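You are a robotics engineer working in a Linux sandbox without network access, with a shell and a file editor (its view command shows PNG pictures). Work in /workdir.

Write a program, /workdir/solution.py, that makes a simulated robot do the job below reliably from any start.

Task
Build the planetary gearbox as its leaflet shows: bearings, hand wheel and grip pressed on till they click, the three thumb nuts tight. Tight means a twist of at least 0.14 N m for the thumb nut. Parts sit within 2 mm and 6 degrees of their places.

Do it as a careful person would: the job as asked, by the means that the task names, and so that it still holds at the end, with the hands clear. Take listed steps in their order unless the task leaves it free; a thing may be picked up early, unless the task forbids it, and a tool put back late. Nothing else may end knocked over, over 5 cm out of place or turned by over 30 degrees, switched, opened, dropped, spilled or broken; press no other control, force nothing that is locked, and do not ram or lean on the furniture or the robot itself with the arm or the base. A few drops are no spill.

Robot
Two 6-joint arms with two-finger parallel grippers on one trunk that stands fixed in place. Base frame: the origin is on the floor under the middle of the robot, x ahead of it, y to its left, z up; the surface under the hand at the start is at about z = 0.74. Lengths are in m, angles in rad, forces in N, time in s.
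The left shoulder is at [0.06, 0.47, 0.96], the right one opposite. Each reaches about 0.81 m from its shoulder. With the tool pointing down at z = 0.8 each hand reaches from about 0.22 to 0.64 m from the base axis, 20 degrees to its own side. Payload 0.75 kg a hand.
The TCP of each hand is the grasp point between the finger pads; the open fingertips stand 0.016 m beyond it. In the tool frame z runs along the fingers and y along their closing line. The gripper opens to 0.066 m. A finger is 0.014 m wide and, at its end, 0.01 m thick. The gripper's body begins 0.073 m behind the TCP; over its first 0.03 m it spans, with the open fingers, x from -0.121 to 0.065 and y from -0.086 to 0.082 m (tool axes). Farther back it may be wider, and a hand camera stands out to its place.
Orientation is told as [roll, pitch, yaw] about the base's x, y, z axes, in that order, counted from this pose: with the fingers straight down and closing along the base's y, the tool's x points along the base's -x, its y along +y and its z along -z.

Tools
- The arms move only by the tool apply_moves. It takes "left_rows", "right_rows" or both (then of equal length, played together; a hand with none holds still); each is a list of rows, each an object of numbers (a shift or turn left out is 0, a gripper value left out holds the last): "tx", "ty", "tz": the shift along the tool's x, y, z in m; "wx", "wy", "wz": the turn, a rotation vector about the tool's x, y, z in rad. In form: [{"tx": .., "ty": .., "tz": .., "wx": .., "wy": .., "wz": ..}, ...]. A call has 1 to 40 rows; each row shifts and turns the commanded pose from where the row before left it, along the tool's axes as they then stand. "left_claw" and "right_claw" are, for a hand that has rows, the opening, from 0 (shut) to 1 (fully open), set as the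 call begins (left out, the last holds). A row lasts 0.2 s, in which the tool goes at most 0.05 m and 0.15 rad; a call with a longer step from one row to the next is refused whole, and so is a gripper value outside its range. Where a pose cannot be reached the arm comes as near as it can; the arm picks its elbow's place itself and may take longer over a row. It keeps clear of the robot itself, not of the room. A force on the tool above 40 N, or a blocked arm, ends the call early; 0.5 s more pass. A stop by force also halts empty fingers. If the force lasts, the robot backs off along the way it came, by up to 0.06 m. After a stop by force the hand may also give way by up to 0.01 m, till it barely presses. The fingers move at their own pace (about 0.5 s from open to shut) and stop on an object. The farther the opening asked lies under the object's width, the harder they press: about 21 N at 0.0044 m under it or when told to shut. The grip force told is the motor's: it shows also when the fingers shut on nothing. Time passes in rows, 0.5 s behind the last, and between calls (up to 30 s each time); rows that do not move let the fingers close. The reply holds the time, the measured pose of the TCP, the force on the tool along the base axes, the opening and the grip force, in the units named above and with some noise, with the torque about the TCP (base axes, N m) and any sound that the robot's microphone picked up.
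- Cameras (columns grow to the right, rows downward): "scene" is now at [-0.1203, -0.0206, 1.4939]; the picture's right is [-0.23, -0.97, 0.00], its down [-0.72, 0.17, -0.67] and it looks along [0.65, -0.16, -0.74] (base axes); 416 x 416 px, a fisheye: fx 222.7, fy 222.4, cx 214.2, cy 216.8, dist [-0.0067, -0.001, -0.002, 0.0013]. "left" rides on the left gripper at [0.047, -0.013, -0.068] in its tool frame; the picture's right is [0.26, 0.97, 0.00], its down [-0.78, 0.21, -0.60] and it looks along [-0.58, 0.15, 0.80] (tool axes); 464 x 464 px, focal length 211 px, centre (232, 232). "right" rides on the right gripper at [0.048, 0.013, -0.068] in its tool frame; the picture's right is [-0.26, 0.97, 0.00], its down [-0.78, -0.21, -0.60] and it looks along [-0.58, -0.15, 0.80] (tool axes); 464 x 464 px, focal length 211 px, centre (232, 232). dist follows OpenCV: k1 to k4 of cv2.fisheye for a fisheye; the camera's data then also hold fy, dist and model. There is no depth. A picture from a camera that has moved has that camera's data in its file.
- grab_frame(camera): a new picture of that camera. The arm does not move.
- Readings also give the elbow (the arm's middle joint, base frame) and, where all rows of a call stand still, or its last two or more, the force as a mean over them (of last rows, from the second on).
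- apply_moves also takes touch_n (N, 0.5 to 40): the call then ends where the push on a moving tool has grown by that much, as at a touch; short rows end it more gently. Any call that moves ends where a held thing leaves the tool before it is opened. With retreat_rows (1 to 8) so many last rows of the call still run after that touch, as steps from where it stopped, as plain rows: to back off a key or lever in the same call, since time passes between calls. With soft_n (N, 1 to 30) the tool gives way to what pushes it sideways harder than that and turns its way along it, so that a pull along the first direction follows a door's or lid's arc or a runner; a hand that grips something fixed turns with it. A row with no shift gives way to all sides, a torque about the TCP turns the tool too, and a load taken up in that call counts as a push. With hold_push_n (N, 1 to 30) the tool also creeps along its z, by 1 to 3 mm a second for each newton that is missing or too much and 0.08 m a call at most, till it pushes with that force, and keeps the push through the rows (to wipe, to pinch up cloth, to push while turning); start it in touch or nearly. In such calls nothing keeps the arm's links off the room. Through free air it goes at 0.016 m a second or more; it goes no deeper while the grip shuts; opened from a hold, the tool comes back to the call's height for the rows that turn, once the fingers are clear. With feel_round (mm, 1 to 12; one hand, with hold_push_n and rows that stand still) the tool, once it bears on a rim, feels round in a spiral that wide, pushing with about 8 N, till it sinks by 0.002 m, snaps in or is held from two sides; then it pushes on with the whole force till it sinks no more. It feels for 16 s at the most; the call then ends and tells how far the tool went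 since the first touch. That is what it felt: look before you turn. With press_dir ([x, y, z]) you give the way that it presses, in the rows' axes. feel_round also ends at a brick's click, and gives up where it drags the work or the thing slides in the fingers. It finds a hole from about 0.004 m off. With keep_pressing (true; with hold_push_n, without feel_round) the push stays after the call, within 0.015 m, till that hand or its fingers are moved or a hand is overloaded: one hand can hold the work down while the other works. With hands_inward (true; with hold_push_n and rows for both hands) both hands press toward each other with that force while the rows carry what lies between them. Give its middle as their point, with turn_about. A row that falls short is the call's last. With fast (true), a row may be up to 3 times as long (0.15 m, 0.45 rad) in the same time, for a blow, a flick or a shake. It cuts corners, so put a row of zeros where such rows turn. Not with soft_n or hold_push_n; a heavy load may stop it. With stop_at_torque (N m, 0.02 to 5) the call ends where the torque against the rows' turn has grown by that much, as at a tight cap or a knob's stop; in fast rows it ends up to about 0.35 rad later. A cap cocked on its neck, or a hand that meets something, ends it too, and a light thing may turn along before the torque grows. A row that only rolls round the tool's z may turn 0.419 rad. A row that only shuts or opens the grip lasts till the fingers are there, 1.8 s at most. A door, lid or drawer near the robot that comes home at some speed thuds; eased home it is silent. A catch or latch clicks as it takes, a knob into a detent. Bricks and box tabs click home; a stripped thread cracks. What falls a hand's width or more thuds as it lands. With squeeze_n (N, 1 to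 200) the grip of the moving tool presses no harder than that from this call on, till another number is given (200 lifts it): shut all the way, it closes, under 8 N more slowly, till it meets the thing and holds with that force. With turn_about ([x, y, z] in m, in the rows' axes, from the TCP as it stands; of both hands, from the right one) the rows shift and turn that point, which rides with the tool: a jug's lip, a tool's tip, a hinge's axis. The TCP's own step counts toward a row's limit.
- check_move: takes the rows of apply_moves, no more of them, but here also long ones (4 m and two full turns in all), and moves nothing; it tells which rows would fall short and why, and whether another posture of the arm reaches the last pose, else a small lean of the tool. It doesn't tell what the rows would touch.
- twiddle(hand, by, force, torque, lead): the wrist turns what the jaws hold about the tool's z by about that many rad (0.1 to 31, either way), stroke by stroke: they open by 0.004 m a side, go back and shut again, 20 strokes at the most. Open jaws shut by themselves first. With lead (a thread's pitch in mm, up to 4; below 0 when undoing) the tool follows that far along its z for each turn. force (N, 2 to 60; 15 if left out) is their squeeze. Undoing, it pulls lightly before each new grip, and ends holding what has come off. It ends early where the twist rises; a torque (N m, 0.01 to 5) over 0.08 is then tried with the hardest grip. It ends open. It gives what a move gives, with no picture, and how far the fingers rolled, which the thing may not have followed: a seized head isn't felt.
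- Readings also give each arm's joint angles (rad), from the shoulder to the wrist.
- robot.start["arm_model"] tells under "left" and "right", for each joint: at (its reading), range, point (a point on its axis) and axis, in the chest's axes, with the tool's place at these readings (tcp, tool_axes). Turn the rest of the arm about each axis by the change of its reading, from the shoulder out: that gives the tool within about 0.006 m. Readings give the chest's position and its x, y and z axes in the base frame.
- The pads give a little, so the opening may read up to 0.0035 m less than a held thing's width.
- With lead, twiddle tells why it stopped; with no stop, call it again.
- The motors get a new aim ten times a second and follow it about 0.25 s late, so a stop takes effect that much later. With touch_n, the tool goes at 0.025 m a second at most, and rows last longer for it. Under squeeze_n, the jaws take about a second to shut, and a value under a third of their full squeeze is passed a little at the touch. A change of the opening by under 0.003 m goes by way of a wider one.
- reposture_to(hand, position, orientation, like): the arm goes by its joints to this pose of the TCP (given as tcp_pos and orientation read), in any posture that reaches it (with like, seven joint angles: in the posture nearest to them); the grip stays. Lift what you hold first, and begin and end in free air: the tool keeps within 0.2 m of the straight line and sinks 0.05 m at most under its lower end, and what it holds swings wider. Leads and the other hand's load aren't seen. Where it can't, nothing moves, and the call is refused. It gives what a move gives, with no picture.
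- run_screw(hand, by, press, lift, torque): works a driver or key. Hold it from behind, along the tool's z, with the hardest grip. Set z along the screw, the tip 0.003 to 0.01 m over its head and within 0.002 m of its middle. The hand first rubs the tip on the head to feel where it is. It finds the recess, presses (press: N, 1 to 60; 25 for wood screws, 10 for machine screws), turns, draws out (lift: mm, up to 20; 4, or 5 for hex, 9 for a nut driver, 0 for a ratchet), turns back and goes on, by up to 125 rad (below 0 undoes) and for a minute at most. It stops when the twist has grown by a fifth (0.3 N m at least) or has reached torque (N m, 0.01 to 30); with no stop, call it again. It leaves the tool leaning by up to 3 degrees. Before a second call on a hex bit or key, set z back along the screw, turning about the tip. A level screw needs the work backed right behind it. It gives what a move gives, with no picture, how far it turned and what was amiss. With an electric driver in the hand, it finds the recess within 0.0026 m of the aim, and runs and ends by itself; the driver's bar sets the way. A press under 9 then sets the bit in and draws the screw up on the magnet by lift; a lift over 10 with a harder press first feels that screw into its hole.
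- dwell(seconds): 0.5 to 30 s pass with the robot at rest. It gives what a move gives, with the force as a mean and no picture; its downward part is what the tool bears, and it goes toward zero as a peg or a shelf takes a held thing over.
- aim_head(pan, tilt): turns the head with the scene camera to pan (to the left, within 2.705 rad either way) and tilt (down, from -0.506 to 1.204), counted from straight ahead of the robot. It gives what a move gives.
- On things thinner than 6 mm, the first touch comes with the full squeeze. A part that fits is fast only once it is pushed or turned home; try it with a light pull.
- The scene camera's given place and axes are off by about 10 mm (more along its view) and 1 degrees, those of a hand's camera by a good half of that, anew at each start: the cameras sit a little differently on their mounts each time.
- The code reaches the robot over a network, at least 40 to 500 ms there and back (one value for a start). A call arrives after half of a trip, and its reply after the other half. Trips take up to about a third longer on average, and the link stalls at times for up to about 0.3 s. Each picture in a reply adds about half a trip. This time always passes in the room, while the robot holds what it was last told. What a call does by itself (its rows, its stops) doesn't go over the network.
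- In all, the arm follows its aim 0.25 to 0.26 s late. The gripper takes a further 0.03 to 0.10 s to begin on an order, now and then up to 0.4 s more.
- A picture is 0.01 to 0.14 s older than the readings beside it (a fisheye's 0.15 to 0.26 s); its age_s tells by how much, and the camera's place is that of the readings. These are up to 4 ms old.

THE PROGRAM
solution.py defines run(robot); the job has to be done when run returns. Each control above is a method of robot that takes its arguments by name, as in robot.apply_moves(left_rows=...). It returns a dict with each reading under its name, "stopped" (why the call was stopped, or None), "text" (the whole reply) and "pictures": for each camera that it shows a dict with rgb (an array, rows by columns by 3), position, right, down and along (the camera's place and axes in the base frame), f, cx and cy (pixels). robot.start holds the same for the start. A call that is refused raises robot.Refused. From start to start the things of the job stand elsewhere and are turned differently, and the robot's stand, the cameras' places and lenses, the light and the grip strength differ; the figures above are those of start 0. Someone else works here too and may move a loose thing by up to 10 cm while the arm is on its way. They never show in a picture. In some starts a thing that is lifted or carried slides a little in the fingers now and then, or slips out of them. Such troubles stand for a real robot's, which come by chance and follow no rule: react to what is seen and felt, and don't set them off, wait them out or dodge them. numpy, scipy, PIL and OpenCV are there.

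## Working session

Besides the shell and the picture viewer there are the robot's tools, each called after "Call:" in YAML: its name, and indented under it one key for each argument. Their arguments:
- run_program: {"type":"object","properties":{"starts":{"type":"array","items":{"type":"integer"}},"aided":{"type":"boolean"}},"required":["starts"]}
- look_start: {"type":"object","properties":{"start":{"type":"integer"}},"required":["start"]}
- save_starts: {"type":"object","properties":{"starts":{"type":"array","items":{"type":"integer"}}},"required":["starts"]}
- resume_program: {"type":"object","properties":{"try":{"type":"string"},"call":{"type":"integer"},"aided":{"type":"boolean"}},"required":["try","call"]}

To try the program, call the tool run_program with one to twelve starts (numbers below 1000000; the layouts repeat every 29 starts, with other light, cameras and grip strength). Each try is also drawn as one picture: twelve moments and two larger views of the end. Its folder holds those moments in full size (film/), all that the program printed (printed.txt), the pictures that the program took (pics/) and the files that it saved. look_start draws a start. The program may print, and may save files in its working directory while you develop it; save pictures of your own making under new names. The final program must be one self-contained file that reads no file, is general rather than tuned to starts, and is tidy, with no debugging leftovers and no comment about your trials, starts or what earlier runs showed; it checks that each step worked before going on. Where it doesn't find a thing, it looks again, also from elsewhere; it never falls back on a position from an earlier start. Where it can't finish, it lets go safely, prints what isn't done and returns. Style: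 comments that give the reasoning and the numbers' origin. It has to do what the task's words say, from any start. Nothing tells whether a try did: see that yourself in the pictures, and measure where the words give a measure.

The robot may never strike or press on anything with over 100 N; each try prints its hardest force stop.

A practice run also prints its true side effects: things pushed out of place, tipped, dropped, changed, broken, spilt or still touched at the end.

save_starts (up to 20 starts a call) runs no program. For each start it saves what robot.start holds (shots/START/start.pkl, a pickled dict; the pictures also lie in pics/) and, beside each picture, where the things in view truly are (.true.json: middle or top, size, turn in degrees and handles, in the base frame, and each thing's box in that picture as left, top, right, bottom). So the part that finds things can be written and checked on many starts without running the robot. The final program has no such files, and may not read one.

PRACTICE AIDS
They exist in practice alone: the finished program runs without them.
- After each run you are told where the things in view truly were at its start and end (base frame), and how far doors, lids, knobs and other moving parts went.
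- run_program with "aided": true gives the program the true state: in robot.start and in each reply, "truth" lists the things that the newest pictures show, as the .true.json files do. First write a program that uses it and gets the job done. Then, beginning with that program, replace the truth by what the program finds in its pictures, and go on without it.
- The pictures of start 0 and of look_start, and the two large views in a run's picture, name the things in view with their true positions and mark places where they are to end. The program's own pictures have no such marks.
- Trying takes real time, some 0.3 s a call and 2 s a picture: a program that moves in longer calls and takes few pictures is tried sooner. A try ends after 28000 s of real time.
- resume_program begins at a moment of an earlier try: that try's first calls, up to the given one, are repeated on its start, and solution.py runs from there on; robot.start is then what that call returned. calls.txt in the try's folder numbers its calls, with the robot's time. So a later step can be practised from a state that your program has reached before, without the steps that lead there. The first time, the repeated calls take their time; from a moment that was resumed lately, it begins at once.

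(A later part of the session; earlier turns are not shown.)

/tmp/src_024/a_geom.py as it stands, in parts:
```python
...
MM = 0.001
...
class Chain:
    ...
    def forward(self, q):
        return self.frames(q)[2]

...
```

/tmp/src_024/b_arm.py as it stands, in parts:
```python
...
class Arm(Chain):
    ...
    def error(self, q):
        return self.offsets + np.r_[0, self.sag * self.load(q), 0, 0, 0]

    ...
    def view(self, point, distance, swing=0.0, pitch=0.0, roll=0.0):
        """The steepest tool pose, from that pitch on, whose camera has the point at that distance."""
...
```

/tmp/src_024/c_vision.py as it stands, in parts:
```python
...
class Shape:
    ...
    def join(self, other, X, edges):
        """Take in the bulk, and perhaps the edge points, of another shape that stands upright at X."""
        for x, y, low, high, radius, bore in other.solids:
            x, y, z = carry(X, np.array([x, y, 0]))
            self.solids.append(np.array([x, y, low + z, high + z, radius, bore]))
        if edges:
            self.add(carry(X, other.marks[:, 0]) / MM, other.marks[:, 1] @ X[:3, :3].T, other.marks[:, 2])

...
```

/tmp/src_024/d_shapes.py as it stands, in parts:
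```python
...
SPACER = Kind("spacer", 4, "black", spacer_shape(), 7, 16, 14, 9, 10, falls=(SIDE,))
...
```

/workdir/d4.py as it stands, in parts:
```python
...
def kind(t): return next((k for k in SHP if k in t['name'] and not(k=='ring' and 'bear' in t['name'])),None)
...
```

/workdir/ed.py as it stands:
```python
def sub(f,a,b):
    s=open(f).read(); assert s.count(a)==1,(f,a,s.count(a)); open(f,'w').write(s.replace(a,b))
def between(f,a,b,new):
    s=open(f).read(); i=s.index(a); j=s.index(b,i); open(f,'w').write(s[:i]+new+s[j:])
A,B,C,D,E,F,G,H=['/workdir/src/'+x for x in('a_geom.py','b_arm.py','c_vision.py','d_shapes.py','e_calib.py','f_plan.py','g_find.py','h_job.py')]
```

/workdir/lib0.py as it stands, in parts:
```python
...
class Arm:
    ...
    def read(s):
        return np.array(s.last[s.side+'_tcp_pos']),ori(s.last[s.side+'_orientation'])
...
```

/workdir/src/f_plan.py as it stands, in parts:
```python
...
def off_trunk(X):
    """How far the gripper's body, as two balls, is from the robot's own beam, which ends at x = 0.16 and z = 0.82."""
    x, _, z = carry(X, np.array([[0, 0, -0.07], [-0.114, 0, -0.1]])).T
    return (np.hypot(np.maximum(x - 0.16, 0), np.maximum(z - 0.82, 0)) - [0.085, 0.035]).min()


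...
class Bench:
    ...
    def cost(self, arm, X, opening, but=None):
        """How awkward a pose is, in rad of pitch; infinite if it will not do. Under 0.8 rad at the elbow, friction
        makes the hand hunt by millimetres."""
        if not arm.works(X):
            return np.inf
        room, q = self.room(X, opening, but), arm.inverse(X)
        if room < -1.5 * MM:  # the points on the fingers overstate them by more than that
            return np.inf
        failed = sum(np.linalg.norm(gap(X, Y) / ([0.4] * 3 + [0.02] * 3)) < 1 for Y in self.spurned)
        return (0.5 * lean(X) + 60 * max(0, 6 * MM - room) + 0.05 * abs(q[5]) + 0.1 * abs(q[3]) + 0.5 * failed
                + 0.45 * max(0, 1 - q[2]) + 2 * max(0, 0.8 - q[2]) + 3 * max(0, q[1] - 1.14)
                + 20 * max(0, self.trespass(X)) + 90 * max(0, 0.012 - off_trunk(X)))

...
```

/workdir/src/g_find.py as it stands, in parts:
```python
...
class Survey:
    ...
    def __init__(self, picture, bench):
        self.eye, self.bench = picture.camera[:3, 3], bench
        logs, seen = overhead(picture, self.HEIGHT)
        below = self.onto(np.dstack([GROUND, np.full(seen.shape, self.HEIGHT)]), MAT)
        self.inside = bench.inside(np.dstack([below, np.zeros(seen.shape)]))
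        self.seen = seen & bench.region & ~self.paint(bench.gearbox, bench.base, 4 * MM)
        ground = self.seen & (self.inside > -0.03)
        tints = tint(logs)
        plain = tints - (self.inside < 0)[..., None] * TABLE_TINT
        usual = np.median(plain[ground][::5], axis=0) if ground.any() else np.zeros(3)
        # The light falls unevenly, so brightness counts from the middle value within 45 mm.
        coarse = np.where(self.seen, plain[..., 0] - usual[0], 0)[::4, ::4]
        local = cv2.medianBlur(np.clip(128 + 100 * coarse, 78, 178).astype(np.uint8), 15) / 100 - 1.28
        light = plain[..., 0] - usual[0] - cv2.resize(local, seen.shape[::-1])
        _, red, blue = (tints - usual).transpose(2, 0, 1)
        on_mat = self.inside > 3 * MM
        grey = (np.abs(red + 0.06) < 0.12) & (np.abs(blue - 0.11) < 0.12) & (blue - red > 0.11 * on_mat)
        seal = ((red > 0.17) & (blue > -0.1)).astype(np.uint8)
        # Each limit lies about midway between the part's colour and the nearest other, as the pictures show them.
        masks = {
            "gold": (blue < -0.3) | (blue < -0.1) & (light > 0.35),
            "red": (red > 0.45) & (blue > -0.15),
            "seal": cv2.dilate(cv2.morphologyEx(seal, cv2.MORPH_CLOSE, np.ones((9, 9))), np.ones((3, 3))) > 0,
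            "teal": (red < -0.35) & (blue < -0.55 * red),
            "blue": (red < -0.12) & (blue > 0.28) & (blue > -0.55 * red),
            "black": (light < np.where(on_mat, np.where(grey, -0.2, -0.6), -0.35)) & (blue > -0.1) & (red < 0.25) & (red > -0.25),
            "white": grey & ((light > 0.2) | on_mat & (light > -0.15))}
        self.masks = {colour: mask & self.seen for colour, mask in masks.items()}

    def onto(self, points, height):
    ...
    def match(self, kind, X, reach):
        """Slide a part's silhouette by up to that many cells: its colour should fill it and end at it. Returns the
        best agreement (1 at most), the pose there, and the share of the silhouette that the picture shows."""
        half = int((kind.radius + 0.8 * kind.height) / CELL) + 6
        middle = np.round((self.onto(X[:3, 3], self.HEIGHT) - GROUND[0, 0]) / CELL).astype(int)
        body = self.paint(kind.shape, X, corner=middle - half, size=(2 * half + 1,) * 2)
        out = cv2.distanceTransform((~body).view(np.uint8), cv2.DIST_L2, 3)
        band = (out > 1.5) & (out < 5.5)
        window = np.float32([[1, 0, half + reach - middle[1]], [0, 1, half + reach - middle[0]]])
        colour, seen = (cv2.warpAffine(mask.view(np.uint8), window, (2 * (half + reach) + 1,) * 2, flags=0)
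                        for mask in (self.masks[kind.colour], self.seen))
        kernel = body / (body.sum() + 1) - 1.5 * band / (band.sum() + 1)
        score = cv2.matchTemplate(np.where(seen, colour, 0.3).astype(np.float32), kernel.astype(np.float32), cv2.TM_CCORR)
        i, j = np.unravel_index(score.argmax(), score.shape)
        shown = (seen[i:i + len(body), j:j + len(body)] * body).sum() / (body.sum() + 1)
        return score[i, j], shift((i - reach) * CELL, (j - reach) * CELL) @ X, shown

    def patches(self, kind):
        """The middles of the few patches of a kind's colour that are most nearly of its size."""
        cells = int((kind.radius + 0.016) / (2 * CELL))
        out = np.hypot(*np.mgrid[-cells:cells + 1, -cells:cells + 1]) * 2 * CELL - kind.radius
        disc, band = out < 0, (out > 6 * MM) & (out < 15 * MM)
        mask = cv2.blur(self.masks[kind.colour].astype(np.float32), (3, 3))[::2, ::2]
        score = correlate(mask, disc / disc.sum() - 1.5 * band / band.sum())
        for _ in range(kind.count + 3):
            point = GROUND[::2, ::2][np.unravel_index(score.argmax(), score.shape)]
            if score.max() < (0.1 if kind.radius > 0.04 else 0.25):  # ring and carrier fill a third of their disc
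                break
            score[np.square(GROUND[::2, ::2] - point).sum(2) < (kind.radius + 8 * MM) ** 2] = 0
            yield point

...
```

```bash
cd /workdir; cat src/c_vision.py; cat t_m.py
```

```text
# ---------------------------------------------------------------- pictures and the fit of a shape to their edges

FOCAL, CENTRE, SIZE = 210.9, 231.5, 464  # hand cameras; the centre counted from the first pixel's middle


def pixels(points):
    """Where points given in a hand camera's frame appear."""
    return points[..., :2] / np.maximum(points[..., 2:], 0.004) * FOCAL + CENTRE


def sample(image, uv):
    uv = np.asarray(uv, np.float32)
    flat = uv.reshape(1, -1, 2) if uv.ndim < 3 else uv
    values = cv2.remap(image, flat[..., 0], flat[..., 1], cv2.INTER_LINEAR)
    return values.reshape(uv.shape[:-1] + image.shape[2:])


ANY = np.zeros(3)


class Shape:
    """Edge points of a thing, with upright solid or hollow cylinders that stand for its bulk. Built in mm.

    An edge may name a mix of red, green and blue that rises across it, outward for a circle."""

    def __init__(self):
        self.marks = np.zeros((0, 3, 3))  # for each edge point: its place, its tangent and its colour
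        self.limbs, self.solids = [], []

    def add(self, points, tangents, colour):
        self.marks = np.vstack([self.marks, np.stack(np.broadcast_arrays(points * MM, tangents, colour), 1)])

    def outline(self, corners, n, colour=ANY):
        for a, b in zip(np.array(corners), np.array(corners)[1:]):
            self.add(a + np.outer((np.arange(n) + 0.5) / n, b - a), (b - a) / np.linalg.norm(b - a), colour)

    def circle(self, radius, z, n, at=(0, 0), colour=ANY):
        angle = np.arange(n) * 2 * np.pi / n
        self.add(np.c_[polar(radius, angle) + at, np.full(n, z)], np.c_[polar(1, angle + np.pi / 2), np.zeros(n)],
                 colour)

    def limb(self, radius, low, high, n, at=(0, 0), colour=ANY):
        """The two lines along which a cylinder's side turns away from the eye."""
        heights = low + (high - low) * (np.arange(n) + 0.5) / n
        self.limbs.append((np.array(at) * MM, radius * MM, heights * MM, colour))

    def solid(self, radius, low, high, bore=0, at=(0, 0)):
        self.solids.append(np.array([*at, low, high, radius, bore]) * MM)

    def tube(self, radius, bore, high, n, at=(0, 0), low=0):
        for z in (low, high):
            self.circle(radius, z, n, at)
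            if bore:
                self.circle(bore, z, max(12, int(n * bore / radius)), at)
        self.limb(radius, low + 0.5, high - 0.5, int(high - low) // 2, at)
        self.solid(radius, low, high, bore, at)

    def join(self, other, X, edges):
        """Take in the bulk, and perhaps the edge points, of another shape that stands upright at X."""
        for x, y, low, high, radius, bore in other.solids:
            x, y, z = carry(X, np.array([x, y, 0]))
            self.solids.append(np.array([x, y, low + z, high + z, radius, bore]))
        if edges:
            self.add(carry(X, other.marks[:, 0]) / MM, other.marks[:, 1] @ X[:3, :3].T, other.marks[:, 2])

    def distance(self, points):
        """How far points are from the bulk; below zero inside."""
        x, y, low, high, radius, bore = np.array(self.solids).T
        out, z = np.hypot(points[..., :1] - x, points[..., 1:2] - y), points[..., 2:]
        return np.maximum(np.maximum(out - radius, np.where(bore > 0, bore - out, -1)),
                          np.maximum(z - high, low - z)).min(-1)

    def edges(self, eye):
        marks = [self.marks]
        for at, radius, heights, colour in self.limbs:
            spread = np.arccos(min(1.0, radius / np.linalg.norm(eye[:2] - at)))
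            for side in (-1, 1):
                foot = np.r_[at + polar(radius, heading(eye[:2] - at) + side * spread), 0]
                marks.append(np.stack(np.broadcast_arrays(foot + np.outer(heights, UP), -side * UP, colour), 1))
        return np.vstack(marks)

    def hides(self, points, eye):
        """Which points' rays to the eye pass through a solid (shrunk by 0.1 mm, to spare its own edges)."""
        if not self.solids:
            return np.zeros(len(points), bool)
        x, y, low, high, radius, bore = np.array(self.solids).T
        ray = (eye - points)[:, :, None] + 1e-9
        ends = (low + 0.1 * MM - points[:, 2:]) / ray[:, 2], (high - 0.1 * MM - points[:, 2:]) / ray[:, 2]
        enter, leave = np.clip(np.minimum(*ends), 0, 1), np.clip(np.maximum(*ends), 0, 1)
        x, y = points[:, :1] - x, points[:, 1:2] - y
        closest = np.clip(-(x * ray[:, 0] + y * ray[:, 1]) / (ray[:, 0] ** 2 + ray[:, 1] ** 2), enter, leave)
        first, least, last = (np.hypot(x + t * ray[:, 0], y + t * ray[:, 1]) for t in (enter, closest, leave))
        return ((leave > enter) & (least < radius - 0.05 * MM) & (np.maximum(first, last) > bore + 0.05 * MM)).any(1)


def lattice(reach, step, axes):
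    """Shifts on a regular grid along these axes (rows)."""
    steps = np.arange(-round(reach / step), round(reach / step) + 1) * step
    return np.stack(np.meshgrid(*[steps] * len(axes)), -1).reshape(-1, len(axes)) @ axes


class Fit:
    """A fitted pose and the information that the picture gave about it. share: how many of the edge points agree
    with the picture. support: the strength of those that do, less a little for each of the others."""

    def __init__(self, pose, information, share, support):
        self.pose, self.information, self.share, self.support = pose, information, share, support


class Picture:
    """A hand camera's picture, with the camera's pose and a mask of what the fingers cover."""

    def __init__(self, rgb, camera, covered):
        self.rgb, self.camera, self.covered = rgb, camera, covered
        self.smooth = cv2.GaussianBlur(rgb.astype(np.float32), (0, 0), 0.6)
        self.slope = [cv2.Scharr(self.smooth, -1, *order) / 32 for order in ((1, 0), (0, 1))]

    def project(self, points):
        return pixels(carry(inv(self.camera), points))

    def clear(self, uv):
        index = np.clip(np.round(uv).astype(int), 0, SIZE - 1)
        return (np.abs(uv - CENTRE) < CENTRE - 4).all(-1) & (self.covered[index[..., 1], index[..., 0]] == 0)

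    def trace(self, X, points, tangents):
        """The pixels of a shape's edge points and the edges' normals there."""
        uv = self.project(carry(X, points))
        along = self.project(carry(X, points + 0.1 * MM * tangents)) - uv
        along /= np.linalg.norm(along, axis=1, keepdims=True) + 1e-12
        return uv, np.c_[-along[:, 1], along[:, 0]]

    def marks(self, shape, X, others):
        """The marks of a shape at X that neither it nor the others (shape, pose) hide. Where several crowd into
        two pixels, as on a circle seen edge on, one stands for them all."""
        eye = self.camera[:3, 3]
        marks = shape.edges(carry(inv(X), eye))
        for other, Y in ((shape, X), *others):
            marks = marks[~other.hides(carry(inv(Y) @ X, marks[:, 0]), carry(inv(Y), eye))]
        cells = np.round(self.project(carry(X, marks[:, 0])) / 2) @ [1, SIZE]
        return marks[np.unique(cells, return_index=True)[1]]

    def visible(self, shape, X, others=()):
        marks = self.marks(shape, X, others)
        return marks[self.clear(self.project(carry(X, marks[:, 0])))].transpose(1, 0, 2)

    def contrast(self, uv, normals, colours):
        """How much the picture changes per pixel across edges at these places."""
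        change = sample(self.slope[0], uv) * normals[..., :1] + sample(self.slope[1], uv) * normals[..., 1:]
        return np.where(colours.any(-1), (change * colours).sum(-1), np.sqrt(np.square(change).mean(-1)))

    def search(self, shape, poses, shifts, keep, others=()):
        """Try every pose at every shift, and return the few that have the most contrast under their edges."""
        scores = []
        for X in poses:
            points, tangents, colours = self.marks(shape, X, others).transpose(1, 0, 2)
            if not len(points):
                scores.append(np.zeros(len(shifts)))
                continue
            uv = self.project(carry(X, points) + shifts[:, None])
            size, clear = self.contrast(uv, self.trace(X, points, tangents)[1], colours), self.clear(uv)
            scores.append((clear * (size / (np.abs(size) + 6) - 0.3)).sum(1))  # 0.3: what chance gives
        scores, found = np.array(scores), []
        for _ in range(keep):
            pose, best = np.unravel_index(scores.argmax(), scores.shape)
            scores[pose, np.linalg.norm(shifts - shifts[best], axis=1) < 3 * MM] = -np.inf
            found.append(shift(*shifts[best]) @ poses[pose])
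        return found

    def seek(self, uv, normals, colours, reach):
        """The offset to the likeliest edge along each normal, and its weight (0 where there is none)."""
        steps = np.arange(-reach - 1, reach + 1.1, 0.5)
        path = uv[:, None] + steps[:, None] * normals[:, None]
        size = self.contrast(path, normals[:, None], colours[:, None])
        inner = size[:, 2:-2]
        peak = (inner >= size[:, 1:-3]) & (inner > size[:, 3:-1]) & (inner > 2.5)  # 2.5: above the grain
        score = peak * inner / (np.abs(inner) + 12) * np.exp(-0.5 * (steps[2:-2] / (0.55 * reach)) ** 2)
        best, row = score.argmax(1) + 2, np.arange(len(uv))
        before, top, after = size[row, best - 2], size[row, best], size[row, best + 2]
        fine = np.clip(0.5 * (before - after) / np.minimum(before - 2 * top + after, -1e-6), -0.6, 0.6)
        return steps[best] + fine, np.where(score.max(1) > 0, top / (np.abs(top) + 12), 0)

    def fit(self, shape, X, trust, reaches=(6, 4, 3, 2, 2), others=(), guess=None):
        """Draw the shape from X onto the picture's edges; trust is the information behind guess (X if None)."""
        guess = X if guess is None else guess
        for reach in reaches:
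            points, tangents, colours = self.visible(shape, X, others)
            if len(points) < 8:
                return Fit(X, np.zeros((6, 6)), 0.0, -np.inf)
            uv, normals = self.trace(X, points, tangents)
            offset, strength = self.seek(uv, normals, colours, reach)
            found = uv + offset[:, None] * normals
            for _ in range(3):
                uv, normals = self.trace(X, points, tangents)
                miss = ((found - uv) * normals).sum(1)
                J = self.sensitivity(X, points, normals)
                weight = strength / (1 + (miss / (0.28 * reach)) ** 2) / 0.4 ** 2  # an edge is good to 0.4 px
                information = J.T @ (J * weight[:, None])
                X = nudge(X, np.linalg.solve(information + trust, J.T @ (weight * miss) + trust @ gap(guess, X)))
        agree = (np.abs(miss) < 0.8) & (strength > 0)
        return Fit(X, information, agree.mean(), np.where(agree, strength, -0.25).sum())

    def sensitivity(self, X, points, normals):
        """How far each edge point's pixel moves along its normal for each part of a nudge of X."""
        world = carry(X, points)
        local = carry(inv(self.camera), world)
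        push = np.c_[normals, -(normals * local[:, :2]).sum(1) / local[:, 2]] * FOCAL / local[:, 2:]
        push = push @ self.camera[:3, :3].T
        return np.c_[np.cross(world - X[:3, 3], push), push]


# ---------------------------------------------------------------- the fingers as their camera sees them
# Measured in pictures at several openings: the tip is an edge from x = -0.7 to 9.3 mm at z = 16 mm, and the
# two outlines that show run back from its ends with these slopes.

TIP_NEAR, TIP_FAR = np.array([9.3, 0.5, 16]), np.array([-0.7, 0, 16])
RUN_NEAR, RUN_FAR = np.array([0.1674, 0.519, -1]), np.array([-0.3612, 0.0984, -1])
BRIGHT = np.ones(3) / 3


def finger_shape(width):
    shape = Shape()
    for side in (-1, 1):
        mirror, half = np.array([1, side, 1]), np.array([0, width / MM / 2, 0])
        for a, b, n in ((TIP_NEAR + 0.2 * (TIP_FAR - TIP_NEAR), TIP_NEAR + 0.8 * (TIP_FAR - TIP_NEAR), 4),
                        (TIP_FAR + 2 * RUN_FAR, TIP_FAR + 46 * RUN_FAR, 24),
                        (TIP_NEAR + 19 * RUN_NEAR, TIP_NEAR + 2 * RUN_NEAR, 14)):
            shape.outline([(end + half) * mirror for end in (a, b)[::side]], n, BRIGHT)
    return shape


def finger_mask(mount, width, margin=3):
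    blade = [TIP_NEAR, TIP_FAR, TIP_FAR + 70 * RUN_FAR, TIP_NEAR + 50 * RUN_NEAR, (17.6, 3, -34), (-26, 40, -54)]
    root = [(16, 3, -22), (16, 22, -16), (17, 45, -30), (19, 50, -54), (19, 4, -54), (-26, 50, -54), (-26, 7, -54)]
    mask = np.zeros((SIZE, SIZE), np.uint8)
    for side in (-1, 1):
        for corners in (blade, root):
            corners = (np.array(corners) * MM + [0, width / 2, 0]) * [1, side, 1]
            cv2.fillConvexPoly(mask, cv2.convexHull(np.round(pixels(carry(inv(mount), corners))).astype(np.int32)), 1)
    return cv2.dilate(mask, np.ones((2 * margin + 1,) * 2, np.uint8))


def sight_fingers(rgb, mount, width):
    """The tool's pose in a picture whose camera is put at the given mount, which may be 15 mm off.

    The fingers have windows with edges much like their outline. Only beside the outline is it bright, and
    several guesses are followed up, of which the one that agrees best wins."""
    picture, shape = Picture(rgb, mount, np.zeros((SIZE, SIZE), np.uint8)), finger_shape(width)
    grey = np.sqrt(cv2.GaussianBlur(picture.smooth.mean(2), (0, 0), 1.5) + 1)
    shifts = np.mgrid[-15:15.1:1.5, -15:15.1:1.5, -15:15.1:1.5].reshape(3, -1).T * MM
    normals = picture.trace(np.eye(4), shape.marks[:, 0], shape.marks[:, 1])[1]
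    uv = picture.project(shape.marks[:, 0] + shifts[:, None])
    score, fits = (sample(grey, uv + 4 * normals) - sample(grey, uv - 4 * normals)).sum(1), []
    for _ in range(16):
        best = shifts[score.argmax()]
        score[np.linalg.norm(shifts - best, axis=1) < 3.1 * MM] = -np.inf
        fits.append(picture.fit(shape, shift(*best), weights(0.012, 0.012, 0.012, 0.01, 0.01, 0.01), (8, 5, 3, 2),
                                guess=np.eye(4)))
    return max(fits, key=lambda fit: fit.share)
"""survey masks around a point: t_m.py RUN_startN x y call..."""
from rp import *
import sys
d=sys.argv[1]; x,y=map(float,sys.argv[2:4]); job,R,picture,order,later=calibrated(d); b=job.bench
print('mat',b.mat[:2,3],heading(b.mat[:,0]),'local',carry(inv(b.mat),np.array([x,y,MAT])))
fits,tr=pickle.load(open(f'runs/{d}/fits.pkl','rb')); ims=[]
for n,t in enumerate(tr,1):
    if t[0]!='grab_frame' or n>int(sys.argv[4]) or n<int(sys.argv[5] if len(sys.argv)>5 else 0): continue
    arm=[a for a in job.arms if a.side==t[1]['camera']][0]; r=[u[2] for u in tr[:n] if 'left_tcp_pos' in u[2]][-1]
    p=arm.picture(cv2.imread(pic_file(d,n,tr))[...,::-1].copy(),arm.inverse(reading(r,arm.side)),r[arm.side+'_grip_width'])
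    P=np.array([x,y,MAT]); uv=p.project(P)
    if not p.clear(uv) or np.linalg.norm(P-p.camera[:3,3])>.36: continue
    v=Survey(p,b); i,j=cells(P); logs,_=overhead(p,v.HEIGHT); pad=lambda a:np.pad(a,((50,50),(50,50))+((0,0),)*(a.ndim-2))[i:i+100,j:j+100]
    im=np.clip(np.exp(pad(logs)),0,255).astype(np.uint8); m=np.zeros_like(im); m[pad(v.seen)]=60; m[pad(v.masks['black'])]=(200,0,0); m[pad(v.masks['white'])]=255
    F=[q for q in v.parts([SUN,SPACER]) if np.hypot(*(q.middle-P)[:2])<.03]
    ims.append(label(cv2.resize(np.vstack([m,im]),None,fx=2,fy=2,interpolation=0),'%d %s'%(n,[(q.kind.name[:2],round(float(q.score),2)) for q in F])))
sheet(ims[:16],8)
```

```bash
cd /workdir; sed -n '60,198p' src/d_shapes.py
```

```text
def ring_shape():
    shape = Shape()
    shape.circle(68.2, 14, 180)
    shape.circle(68.2, 0, 120)
    shape.solid(68.2, 0, 14, 54)
    return shape


def spacer_shape():
    """The black spacer is darker than whatever lies beside it."""
    shape = Shape()
    shape.limb(7, 0.5, 15.5, 12, colour=BRIGHT)
    for z in (0, 16):
        shape.circle(7, z, 32)
        shape.circle(4.5, z, 22)
    shape.solid(7, 0, 16, 4.5)
    return shape


def carrier_shape():
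    shape = Shape()
    shape.tube(15.5, 11.3, 10, 36)
    shape.circle(5, 4, 14)
    shape.solid(15.5, 0, 4, 5)
    for post in POSTS:
        shape.tube(10.5, 4.4, 10, 28, post)
        along = post / 37.5
        for across in (7.5 * along[::-1] * [-1, 1], 7.5 * along[::-1] * [1, -1]):
            for z in (0, 10):
                shape.outline([[*along * 15 + across, z], [*along * 29 + across, z]], 6)
        for out in (19, 22, 25, 28):
            shape.solid(7.2, 0, 10, at=along * out)
    return shape


def nut_shape():
    """A knurled disc on a boss."""
    shape = Shape()
    shape.tube(8, 0, 4.5, 24)
    shape.tube(12.2, 4, 14, 40, low=4.5)
    shape.circle(4, 0, 12, colour=BRIGHT)
    return shape


def wheel_shape():
    shape = Shape()
    shape.circle(27.1, 10, 64, colour=-RED)
    shape.circle(27.1, 0, 64, colour=-RED)
    shape.solid(27.1, 0, 10)
    shape.outline(np.c_[2.9 * SQUARE, np.full(5, 10)], 4, RED)
    shape.limb(3.9, 14, 21, 6, CRANK, RED)
    shape.circle(3.5, 21.7, 16, CRANK, RED)
    shape.solid(3.5, 10, 21.5, at=CRANK)
    return shape


def grip_shape():
    """A cylinder with a rounded top and a hole in its foot."""
    shape = Shape()
    shape.tube(8, 0, 22.5, 32)
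    shape.circle(6.2, 25, 24)
    shape.solid(6.2, 22, 25)
    shape.circle(4.2, 0, 20, colour=BRIGHT)
    return shape


class Kind:
    """A sort of part: its outer radius and height, how wide it is where it is held, and how high up that is.

    period: the turn after which it fits again, 0 if any will do. falls: the tilts at which it lies when it has
    fallen over. perch: how high it waits on a peg. straddle: the opening with which the fingertips press on it."""

    def __init__(self, name, count, colour, shape, radius, height, width, level, straddle, period=0.0, falls=(),
                 perch=0):
        self.name, self.count, self.colour, self.shape = name, count, colour, shape
        self.radius, self.height, self.width, self.level = radius * MM, height * MM, width * MM, level * MM
        self.straddle, self.period, self.falls, self.perch = straddle * MM, period, falls, perch * MM


SIDE, HEAD = np.pi / 2, np.pi
SUN = Kind("sun gear", 1, "white", sun_shape(), 21, 68, 8, 52, 0, falls=(1.85,))
PLANET = Kind("planet gear", 3, "gold", planet_shape(), 21, 14, 42, 8, 24, falls=(SIDE, HEAD))
BEARING = Kind("ball bearing", 4, "seal", bearing_shape(), 11, 7, 22, 5, 11.5, falls=(SIDE,), perch=6)
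RING = Kind("ring gear", 1, "teal", ring_shape(), 68, 14, 14, 10, 0)
SPACER = Kind("spacer", 4, "black", spacer_shape(), 7, 16, 14, 9, 10, falls=(SIDE,))
CARRIER = Kind("carrier", 1, "blue", carrier_shape(), 48, 10, 15, 7, 23, 2 * np.pi / 3, (HEAD,))
NUT = Kind("thumb nut", 3, "gold", nut_shape(), 12.5, 14, 25, 9.5, 12, falls=(0.7, SIDE, HEAD))
WHEEL = Kind("hand wheel", 1, "red", wheel_shape(), 27, 10, 54, 7, 12)
GRIP = Kind("grip", 1, "white", grip_shape(), 8, 25, 16, 14, 0, falls=(SIDE, HEAD))
KINDS = SUN, PLANET, BEARING, RING, SPACER, CARRIER, NUT, WHEEL, GRIP
BASE = base_shape()


class Part:
    """A part at a pose; the score (1 at most) tells how well it showed in a picture taken from that distance."""

    def __init__(self, kind, pose, score=1.0, distance=0.0):
        self.kind, self.pose, self.score, self.distance = kind, pose, score, distance

    @property
    def middle(self):
        return carry(self.pose, UP * min(self.kind.height, 0.025) / 2)

    def overlaps(self, other):
        return np.linalg.norm((self.middle - other.middle)[:2]) < 0.012 or any(
            b.kind.shape.distance(carry(inv(b.pose), a.middle)) < 0.6 * min(a.kind.radius, 0.02)
            for a, b in ((self, other), (other, self)))


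class Seat(Part):
    """A part's place on the base, and the way there.

    Built from heights of the part's foot over the mat (mm): where it ends, where it meets a pin, where it meets
    teeth or a square (with so many to a turn) that it has to be turned to, and where the fingers let it go."""

    def __init__(self, kind, at, foot, pins, teeth, count, release, click):
        super().__init__(kind, shift(*np.r_[at, foot] * MM))
        self.gates = [((height - foot) * MM, height in pins) for height in pins + teeth]
        self.entry, self.release = self.gates[0][0], (release - foot) * MM
        self.pitch, self.click = count and 2 * np.pi / count, click
        self.steepest = 0.32 if kind is NUT else 0.5  # the hand's lean; a nut is turned about the hand's own axis


def leaflet():
    """The seats in the leaflet's order. Each part rests on the one before; the posts end at 61 mm, the sun's shaft
    at 80. A bearing's pocket has no room for the fingers."""
    middle, posts = [(0, 0)], list(POSTS)
    return [Seat(kind, at, *way) for kind, places, *way in (
        (SUN, middle, 12, [19.6], [], 0, 12, False),
        (PLANET, posts, 12, [61], [26, 20], 15, 13, False),
        (BEARING, posts, 20, [61], [], 0, 27, True),
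        (RING, middle, 12, [], [26, 22], 45, 14, False),
        (SPACER, posts, 27, [61], [], 0, 30, False),
        (CARRIER, middle, 43, [80, 61], [], 0, 46, False),
        (BEARING, middle, 47, [80], [], 0, 54, True),
        (NUT, posts, 53, [61], [], 0, 53, False),
        (SPACER, middle, 54, [80], [], 0, 58, False),
        (WHEEL, middle, 70, [], [80], 4, 74, True),
        (GRIP, middle, 80, [92], [], 0, 86, True)) for at in places]
```

```bash
cd /workdir; cp src/g_find.py /tmp/g_base.py; PYTHONPATH=. python3 - <<'E'
from ed import *
sub(G,"        self.masks = {colour: mask & self.seen for colour, mask in masks.items()}\n",
"""        # The mat's side, its shadow and the floor beyond the table are long, dark bands, in which nothing black shows.
        lines = (cv2.line(np.zeros((41, 41), np.uint8), *np.round(20 + np.outer((-20, 20), axis)).astype(int).tolist(), 1)
                 for axis in bench.mat[1::-1, :2].T)
        self.bands = np.any([cv2.morphologyEx((masks["black"] & seen).view(np.uint8), cv2.MORPH_OPEN, line) for line in lines], 0)
        masks["black"] &= ~self.bands
        self.masks = {colour: mask & self.seen for colour, mask in masks.items()}
""")
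sub(G,"""        score = cv2.matchTemplate(np.where(seen, colour, 0.3).astype(np.float32), kernel.astype(np.float32), cv2.TM_CCORR)
""","""        score = cv2.matchTemplate(np.where(seen, colour, 0.3).astype(np.float32), kernel.astype(np.float32), cv2.TM_CCORR)
        if kind is SPACER:
            bands = cv2.warpAffine(self.bands.view(np.uint8), window, (2 * (half + reach) + 1,) * 2, flags=0)
            score += cv2.matchTemplate((bands & seen).astype(np.float32), (0.7 * body / (body.sum() + 1)).astype(np.float32), cv2.TM_CCORR)
""")
E
grep -n "^CELL\|^GROUND" src/*.py; python3 t_su.py 022 024 > /tmp/su_v2.txt; cat > /tmp/cmp.py <<'E'
import sys,re
fs=[open(f).read().split('\n') for f in sys.argv[1:]]
for ls in zip(*fs):
    if not ls[0]: continue
    o=[]
    for l in ls:
        a,b=l.split('|'); o.append(' '.join(re.findall(r'spac\S*',a)).replace('spac','')+' F'+','.join(x for x in re.findall(r'spac\S*:(\d+)',b) if int(x)>54))
    print(ls[0].split()[0],' || '.join('%-34s'%x for x in o))
E
python3 /tmp/cmp.py /tmp/su_base.txt /tmp/su_v2.txt
```

```text
src/e_calib.py:5:CELL = 1.5 * MM
src/e_calib.py:6:GROUND = np.dstack(np.mgrid[0.2:0.76:CELL, -0.52:0.68:CELL])  # as much of the table as the arms reach
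22_10 (26,-10)t0:63 F61,58,57            ||  F61,58,57                        
22_12  F                                 ||  F79,67,59                        
22_15  F59,59                            ||  F59                              
22_17  F                                 ||  F72,63,56                        
22_3 (26,-29)t90:55 F62                 ||  F62                              
22_31  F60                               ||  F                                
22_36  F                                 ||  F                                
22_37  F66,56,55                         ||  F65,56,55                        
22_40 (56,-3)t0:67 F55                   || (56,-3)t0:67 F55                  
22_42 (58,4)t0:60 F                      || (58,4)t0:65 F                     
22_45  F                                 ||  F                                
22_47  F68,63                            ||  F68,62,57                        
24_30  F70                               ||  F78                              
24_32 (26,-29)t90:53 F56,55              ||  F56,55                           
24_33 (31,3)t90:61 F                     || (31,3)t90:65 F69                  
24_34 (26,-24)t0:0 F                     ||  F                                
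24_35 (56,8)t0:68 F                      || (56,8)t0:68 F                     
24_38  F62                               ||  F62                              
24_39 (26,-10)t0:60 F61,57,56            ||  F63,61,57                        
24_43  F58                               ||  F69,69,58                        
24_44  F60,57,57                         ||  F60,57,56                        
24_46  F                                 ||  F                                
24_48  F                                 ||  F76,74,63                        
24_66 (26,-28)t0:69 F75                  ||  F72                              
```

```bash
cd /workdir; cp /tmp/g_base.py src/g_find.py; PYTHONPATH=. python3 - <<'E'
from ed import *
sub(G,"        self.masks = {colour: mask & self.seen for colour, mask in masks.items()}\n",
"""        # The mat's side, its shadow and the floor beyond the table are dark bands along the mat, over 60 mm long.
        ends = (np.round(20 + np.outer((-20, 20), axis)).astype(int).tolist() for axis in bench.mat[1::-1, :2].T)
        self.bands = np.any([cv2.morphologyEx((masks["black"] & seen).view(np.uint8), cv2.MORPH_OPEN,
                                              cv2.line(np.zeros((41, 41), np.uint8), *pair, 1)) for pair in ends], 0)
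        masks["black"] &= ~self.bands
        self.masks = {colour: mask & self.seen for colour, mask in masks.items()}
""")
between(G,"        colour, seen = (cv2.warpAffine","        i, j = np.unravel_index(score.argmax()","""        colour, seen, bands = (cv2.warpAffine(mask.view(np.uint8), window, (2 * (half + reach) + 1,) * 2, flags=0)
                               for mask in (self.masks[kind.colour], self.seen, self.bands))
        fill, edge = (np.float32(area / (area.sum() + 1)) for area in (body, rim))
        score = cv2.matchTemplate(np.float32(np.where(seen, colour, 0.3)), fill - 1.5 * edge, cv2.TM_CCORR)
        if kind is SPACER:  # a dark band may hide a piece of it
            score += 0.5 * cv2.matchTemplate(np.float32(bands & seen), fill, cv2.TM_CCORR)
""")
sub(G,"        band = (out > 1.5) & (out < 5.5)\n","        rim = (out > 1.5) & (out < 5.5)\n")
sub(G,"""        disc, band = out < 0, (out > 6 * MM) & (out < 15 * MM)""","""        disc, rim = out < 0, (out > 6 * MM) & (out < 15 * MM)""")
sub(G,"disc / disc.sum() - 1.5 * band / band.sum())","disc / disc.sum() - 1.5 * rim / rim.sum())")
sub(F,"""+ 90 * max(0, 0.012 - off_trunk(X)))""","""+ 100 * max(0, 0.025 - off_trunk(arm.forward(q - arm.error(q)))))""")
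E
python3 t_su.py 022 024 > /tmp/su_v3.txt; python3 /tmp/cmp.py /tmp/su_base.txt /tmp/su_v3.txt; cat t_ly.py; grep -n "spacer" runs/024_start33/out.txt | head -20
```

```text
22_10 (26,-10)t0:63 F61,58,57            ||  F61,58,57                        
22_12  F                                 ||  F78,65,57                        
22_15  F59,59                            ||  F                                
22_17  F                                 ||  F66,61                           
22_3 (26,-29)t90:55 F62                 ||  F62                              
22_31  F60                               ||  F                                
22_36  F                                 ||  F                                
22_37  F66,56,55                         ||  F62,56,55                        
22_40 (56,-3)t0:67 F55                   || (56,-3)t0:67 F55                  
22_42 (58,4)t0:60 F                      || (58,4)t0:65 F                     
22_45  F                                 ||  F                                
22_47  F68,63                            ||  F68,56                           
24_30  F70                               ||  F76                              
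24_32 (26,-29)t90:53 F56,55              ||  F56,55                           
24_33 (31,3)t90:61 F                     || (31,3)t90:54 F                    
24_34 (26,-24)t0:0 F                     ||  F                                
24_35 (56,8)t0:68 F                      || (56,8)t0:68 F                     
24_38  F62                               ||  F62                              
24_39 (26,-10)t0:60 F61,57,56            ||  F61,57,56                        
24_43  F58                               ||  F58                              
24_44  F60,57,57                         ||  F60,57                           
24_46  F                                 ||  F                                
24_48  F                                 ||  F73,70,58                        
24_66 (26,-28)t0:69 F75                  ||  F63                              
from rp import *
import sys
d=sys.argv[1]; job,R,picture,order,later=calibrated(d)
for n in map(int,sys.argv[2:]):
    p,b,C,f,T=replay(d,n); job.bench=b; job.arm=[a for a in job.arms if a.side==C['side']][0]
    b.clutter[:]=False; kind={k.name:k for k in KINDS}[f[0][3]]
    part=Part(kind,b.grounded(kind,f[0][4],p)); print(n,part.middle.round(3),round(np.degrees(heading(part.pose[:,2]))),'inside',b.inside(part.middle).round(3))
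    b.remove(part); b.loose.append(part); seat=[s for s in leaflet() if s.kind is kind][-1]; spots=b.spots(kind,job.fitter(seat))
    for cr in (False,True):
      for pitch in (-.5,0,.3,.6,.7,.85):
        for arm in job.arms:
            g=b.grasps(arm,part,pitch,cr)
            if g: print(' ',cr,pitch,arm.side,[(round(c,2),round(np.degrees(heading(-X[:,0]))),round(off_trunk(X)*1e3),round(b.room(X,o,part)*1e3),round(b.setting(arm,kind,gripped(part,X),spots)[0],2)) for c,X,o in g[:3]])
    r=job.plan(part,seat); print(r[0].side,lean(r[1]))
163: 514  749.3  build =========== spacer  cpu 78 rss 194 wall 1119
175: 549  803.5  build =========== spacer  cpu 87 rss 194 wall 1177
200: 621  907.9  build =========== spacer  cpu 96 rss 194 wall 1282
353:1136 1681.8  build =========== spacer  cpu 145 rss 194 wall 2628
370:the fingers did not get down beside the spacer
378:the fingers did not get down beside the spacer
397:Stopped: no spacer was found. Not fitted: spacer, hand wheel, grip
```

```bash
cd /workdir; sed -n 353,398p runs/024_start33/out.txt | cut -c1-170; sed -n 190,215p runs/024_start33/out.txt | cut -c1-150
```

```text
1136 1681.8  build =========== spacer  cpu 145 rss 194 wall 2628
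1140 1685.5   locate > [324.2  37.9 742.5] t30 sh0.45 sc0.65 T(314,38 f-9 y86 t90) 
1144 1692.8   locate > [296.  529.7 747.4] t90 sh0.25 sc0.42 T(-) 
1144 1692.8   locate > [292.4 517.2 747.1] t90 sh0.31 sc0.39 T(-) 
1148 1699.6   locate > [286.2 157.4 747.3] t90 sh0.19 sc0.42 T(-) 
1152 1704.5   locate > [312.1   4.8 746.9] t90 sh0.13 sc0.42 T(314,38 f-9 y86 t90) 
1156 1709.1   locate > [339.   81.5 743. ] t18 sh0.32 sc0.43 T(314,38 f-9 y86 t90) 
1160 1713.5   locate > [300.8  96.3 746.6] t90 sh0.10 sc0.38 T(-) 
1160 1713.5   search 
1224 1787.9   locate > [283.2 324.7 747.3] t90 sh0.17 sc0.56 T(-) 
1228 1793.8   locate > [312.4  41.1 745.9] t90 sh0.51 sc0.73 T(314,38 f-9 y86 t90) 
1228 1793.8   plan > left lean0.85 z11.0 cpu5.7
1232 1806.4   see_loose > [311.4  39.7 746.5] t89 sh0.52 
1235 1811.9   see_loose > [310.8  39.8 746.4] t90 sh0.67 
1238 1817.2   see_loose > [310.8  39.7 746.5] t90 sh0.72 
1239 1818.6   !  ["left hand out of reach, approached as far as the arm can: row 3 (row 3: the arm would meet the robot's body; short by 0.005 m and 0.0 rad)"]
1240 1819.4   !  ["left hand out of reach, approached as far as the arm can: row 1 (row 1: the arm would meet the robot's body; short by 0.007 m and 0.0 rad)"]
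the fingers did not get down beside the spacer
1240 1819.4   recover 
1247 1829.0   locate > [328.2  40.8 745.7] t90 sh0.56 sc0.75 T(314,38 f-9 y86 t90) 
1247 1829.0   plan > left lean0.80 z11.3 cpu5.9
1251 1842.0   see_loose > [327.3  38.7 746.6] t91 sh0.53 
1254 1847.3   see_loose > [327.4  38.8 746.5] t90 sh0.70 
1255 1848.8   !  ["left hand out of reach, approached as far as the arm can: row 4 (row 4: the arm would meet the robot's body; short by 0.005 m and 0.0 rad)"]
1256 1849.6   !  ["left hand out of reach, approached as far as the arm can: row 1 (row 1: the arm would meet the robot's body; short by 0.006 m and 0.0 rad)"]
the fingers did not get down beside the spacer
1256 1849.6   recover 
1263 1859.4   locate > [288.7 -42.1 747.2] t90 sh0.22 sc0.46 T(-) 
1267 1865.2   locate > [285.6 200.9 747. ] t90 sh0.19 sc0.42 T(-) 
1275 1879.0   locate > [292.6 542.9 747.1] t90 sh0.27 sc0.47 T(-) 
1279 1886.6   locate > [311.6   4.4 746.7] t90 sh0.10 sc0.41 T(314,38 f-9 y86 t90) 
1283 1891.1   locate > [339.3  86.6 742.6] t18 sh0.29 sc0.50 T(314,38 f-9 y86 t90) 
1283 1891.1   search 
1347 1965.0   locate > [283.3 324.6 747. ] t90 sh0.21 sc0.56 T(-) 
1351 1969.6   locate > [284.2 231.9 747.6] t90 sh0.26 sc0.48 T(-) 
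1359 1983.8   locate > [314.3 -40.  746.8] t90 sh0.12 sc0.45 T(-) 
1363 1991.5   locate > [291.9 548.2 747. ] t90 sh0.19 sc0.45 T(-) 
1367 1996.5   search 
1428 2065.3   locate > [ 288.1 -244.5  746.3] t90 sh0.24 sc0.56 T(-) 
1435 2074.9   locate > [307.5 279.1 746.5] t90 sh0.17 sc0.46 T(-) 
1446 2088.6   locate > [ 304.6 -204.3  744.7] t90 sh0.22 sc0.47 T(-) 
1453 2097.8   locate > [282.9 400.6 747.2] t90 sh0.19 sc0.39 T(-) 
1453 2097.8   locate > [299. 380. 747.] t90 sh0.16 sc0.38 T(-) 
1457 2102.6   locate > [298.1 477.9 747.1] t90 sh0.18 sc0.38 T(-) 
Stopped: no spacer was found. Not fitted: spacer, hand wheel, grip
1460 2107.5  end cpu 210 wall 3055
 602  887.7   see_held > [ 4.4  0.2 16.8] t1.2 f67.0 sh0.55 T(391,105 r35 f66 y-125 t0) 
 602  887.7   line_up > [ 0.1  0.  41.9] lean0.01 q2 1.38 
 603  889.5   passes > False gate34 [ 0.2  0.5 35.5] F+9.0 
 606  891.2   see_held > [ 4.2  0.4 16.8] t2.3 f79.7 sh0.59 T(390,106 r38 f79 y-125 t0) 
 608  893.7   see_held > [ 4.2  0.4 16.8] t0.3 f70.6 sh0.59 T(390,106 r38 f69 y-125 t2) 
 608  893.7   line_up > [-0.7  0.6 45.5] lean0.03 q2 1.36 
 610  895.7   see_held > [ 4.1  0.4 17. ] t0.3 f53.0 sh0.64 T(390,106 r38 f52 y-125 t2) 
 610  895.7   passes > True gate34 [-0.5  0.7 26.8] F+0.3 
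 617  903.5   sight > [-0.3  0.2 20.6] t0.6 y12 sh0.52 T(390,106 r38 f27 y-125 t0) 
 621  907.9   sight > [ 0.3 -0.2  0.4] t2.4 y12 sh0.71 T(390,106 r38 f27 y-125 t0) 
 621  907.9  build =========== spacer  cpu 96 rss 194 wall 1282
 628  917.0   locate > [ 426.5 -391.   739. ] t0 sh0.82 sc0.94 T(419,-392 f-8 y1 t0) 
 628  917.0   plan > right lean0.30 z11.5 
 632  924.6   see_loose > [ 426.1 -390.6  739.1] t1 sh0.67 
 635  929.9   see_loose > [ 425.6 -390.4  739.1] t1 sh0.66 
 639  934.2   see_held > [ 5.8 -0.2 18.6] t1.4 f31.1 sh0.67 w12.7 T(422,-391 f33 y1 t0) 
 643  940.1   see_held > [ 5.9 -0.2 18.5] t0.6 f92.2 sh0.64 T(398,46 r36 f91 y50 t2) 
 647  948.1   see_held > [ 6.1 -0.2 18.2] t0.5 f69.6 sh0.65 T(402,43 r37 f69 y50 t1) 
 647  948.1   line_up > [-0.4 -0.2 42.3] lean0.28 q2 0.88 
 649  950.0   see_held > [ 6.2 -0.2 18.2] t0.8 f54.2 sh0.60 T(403,42 r38 f54 y50 t1) 
 649  950.0   passes > True gate34 [ 0.1 -0.6 27. ] F+0.1 
 656  957.3   sight > [-0.   0.1  0.5] t2.1 y12 sh0.70 T(402,42 r38 f27 y50 t0) 
 656  957.3  build =========== carrier  cpu 101 rss 194 wall 1334
 663  969.3   locate > [646.6  78.6 747.5] t1 sh0.76 sc0.96 T(632,73 f0 y94 t0) cpu3.0
 663  969.3   plan > left lean0.70 z19.7 
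 667  978.8   see_loose > [646.3  78.6 747.3] t1 sh0.66 
```

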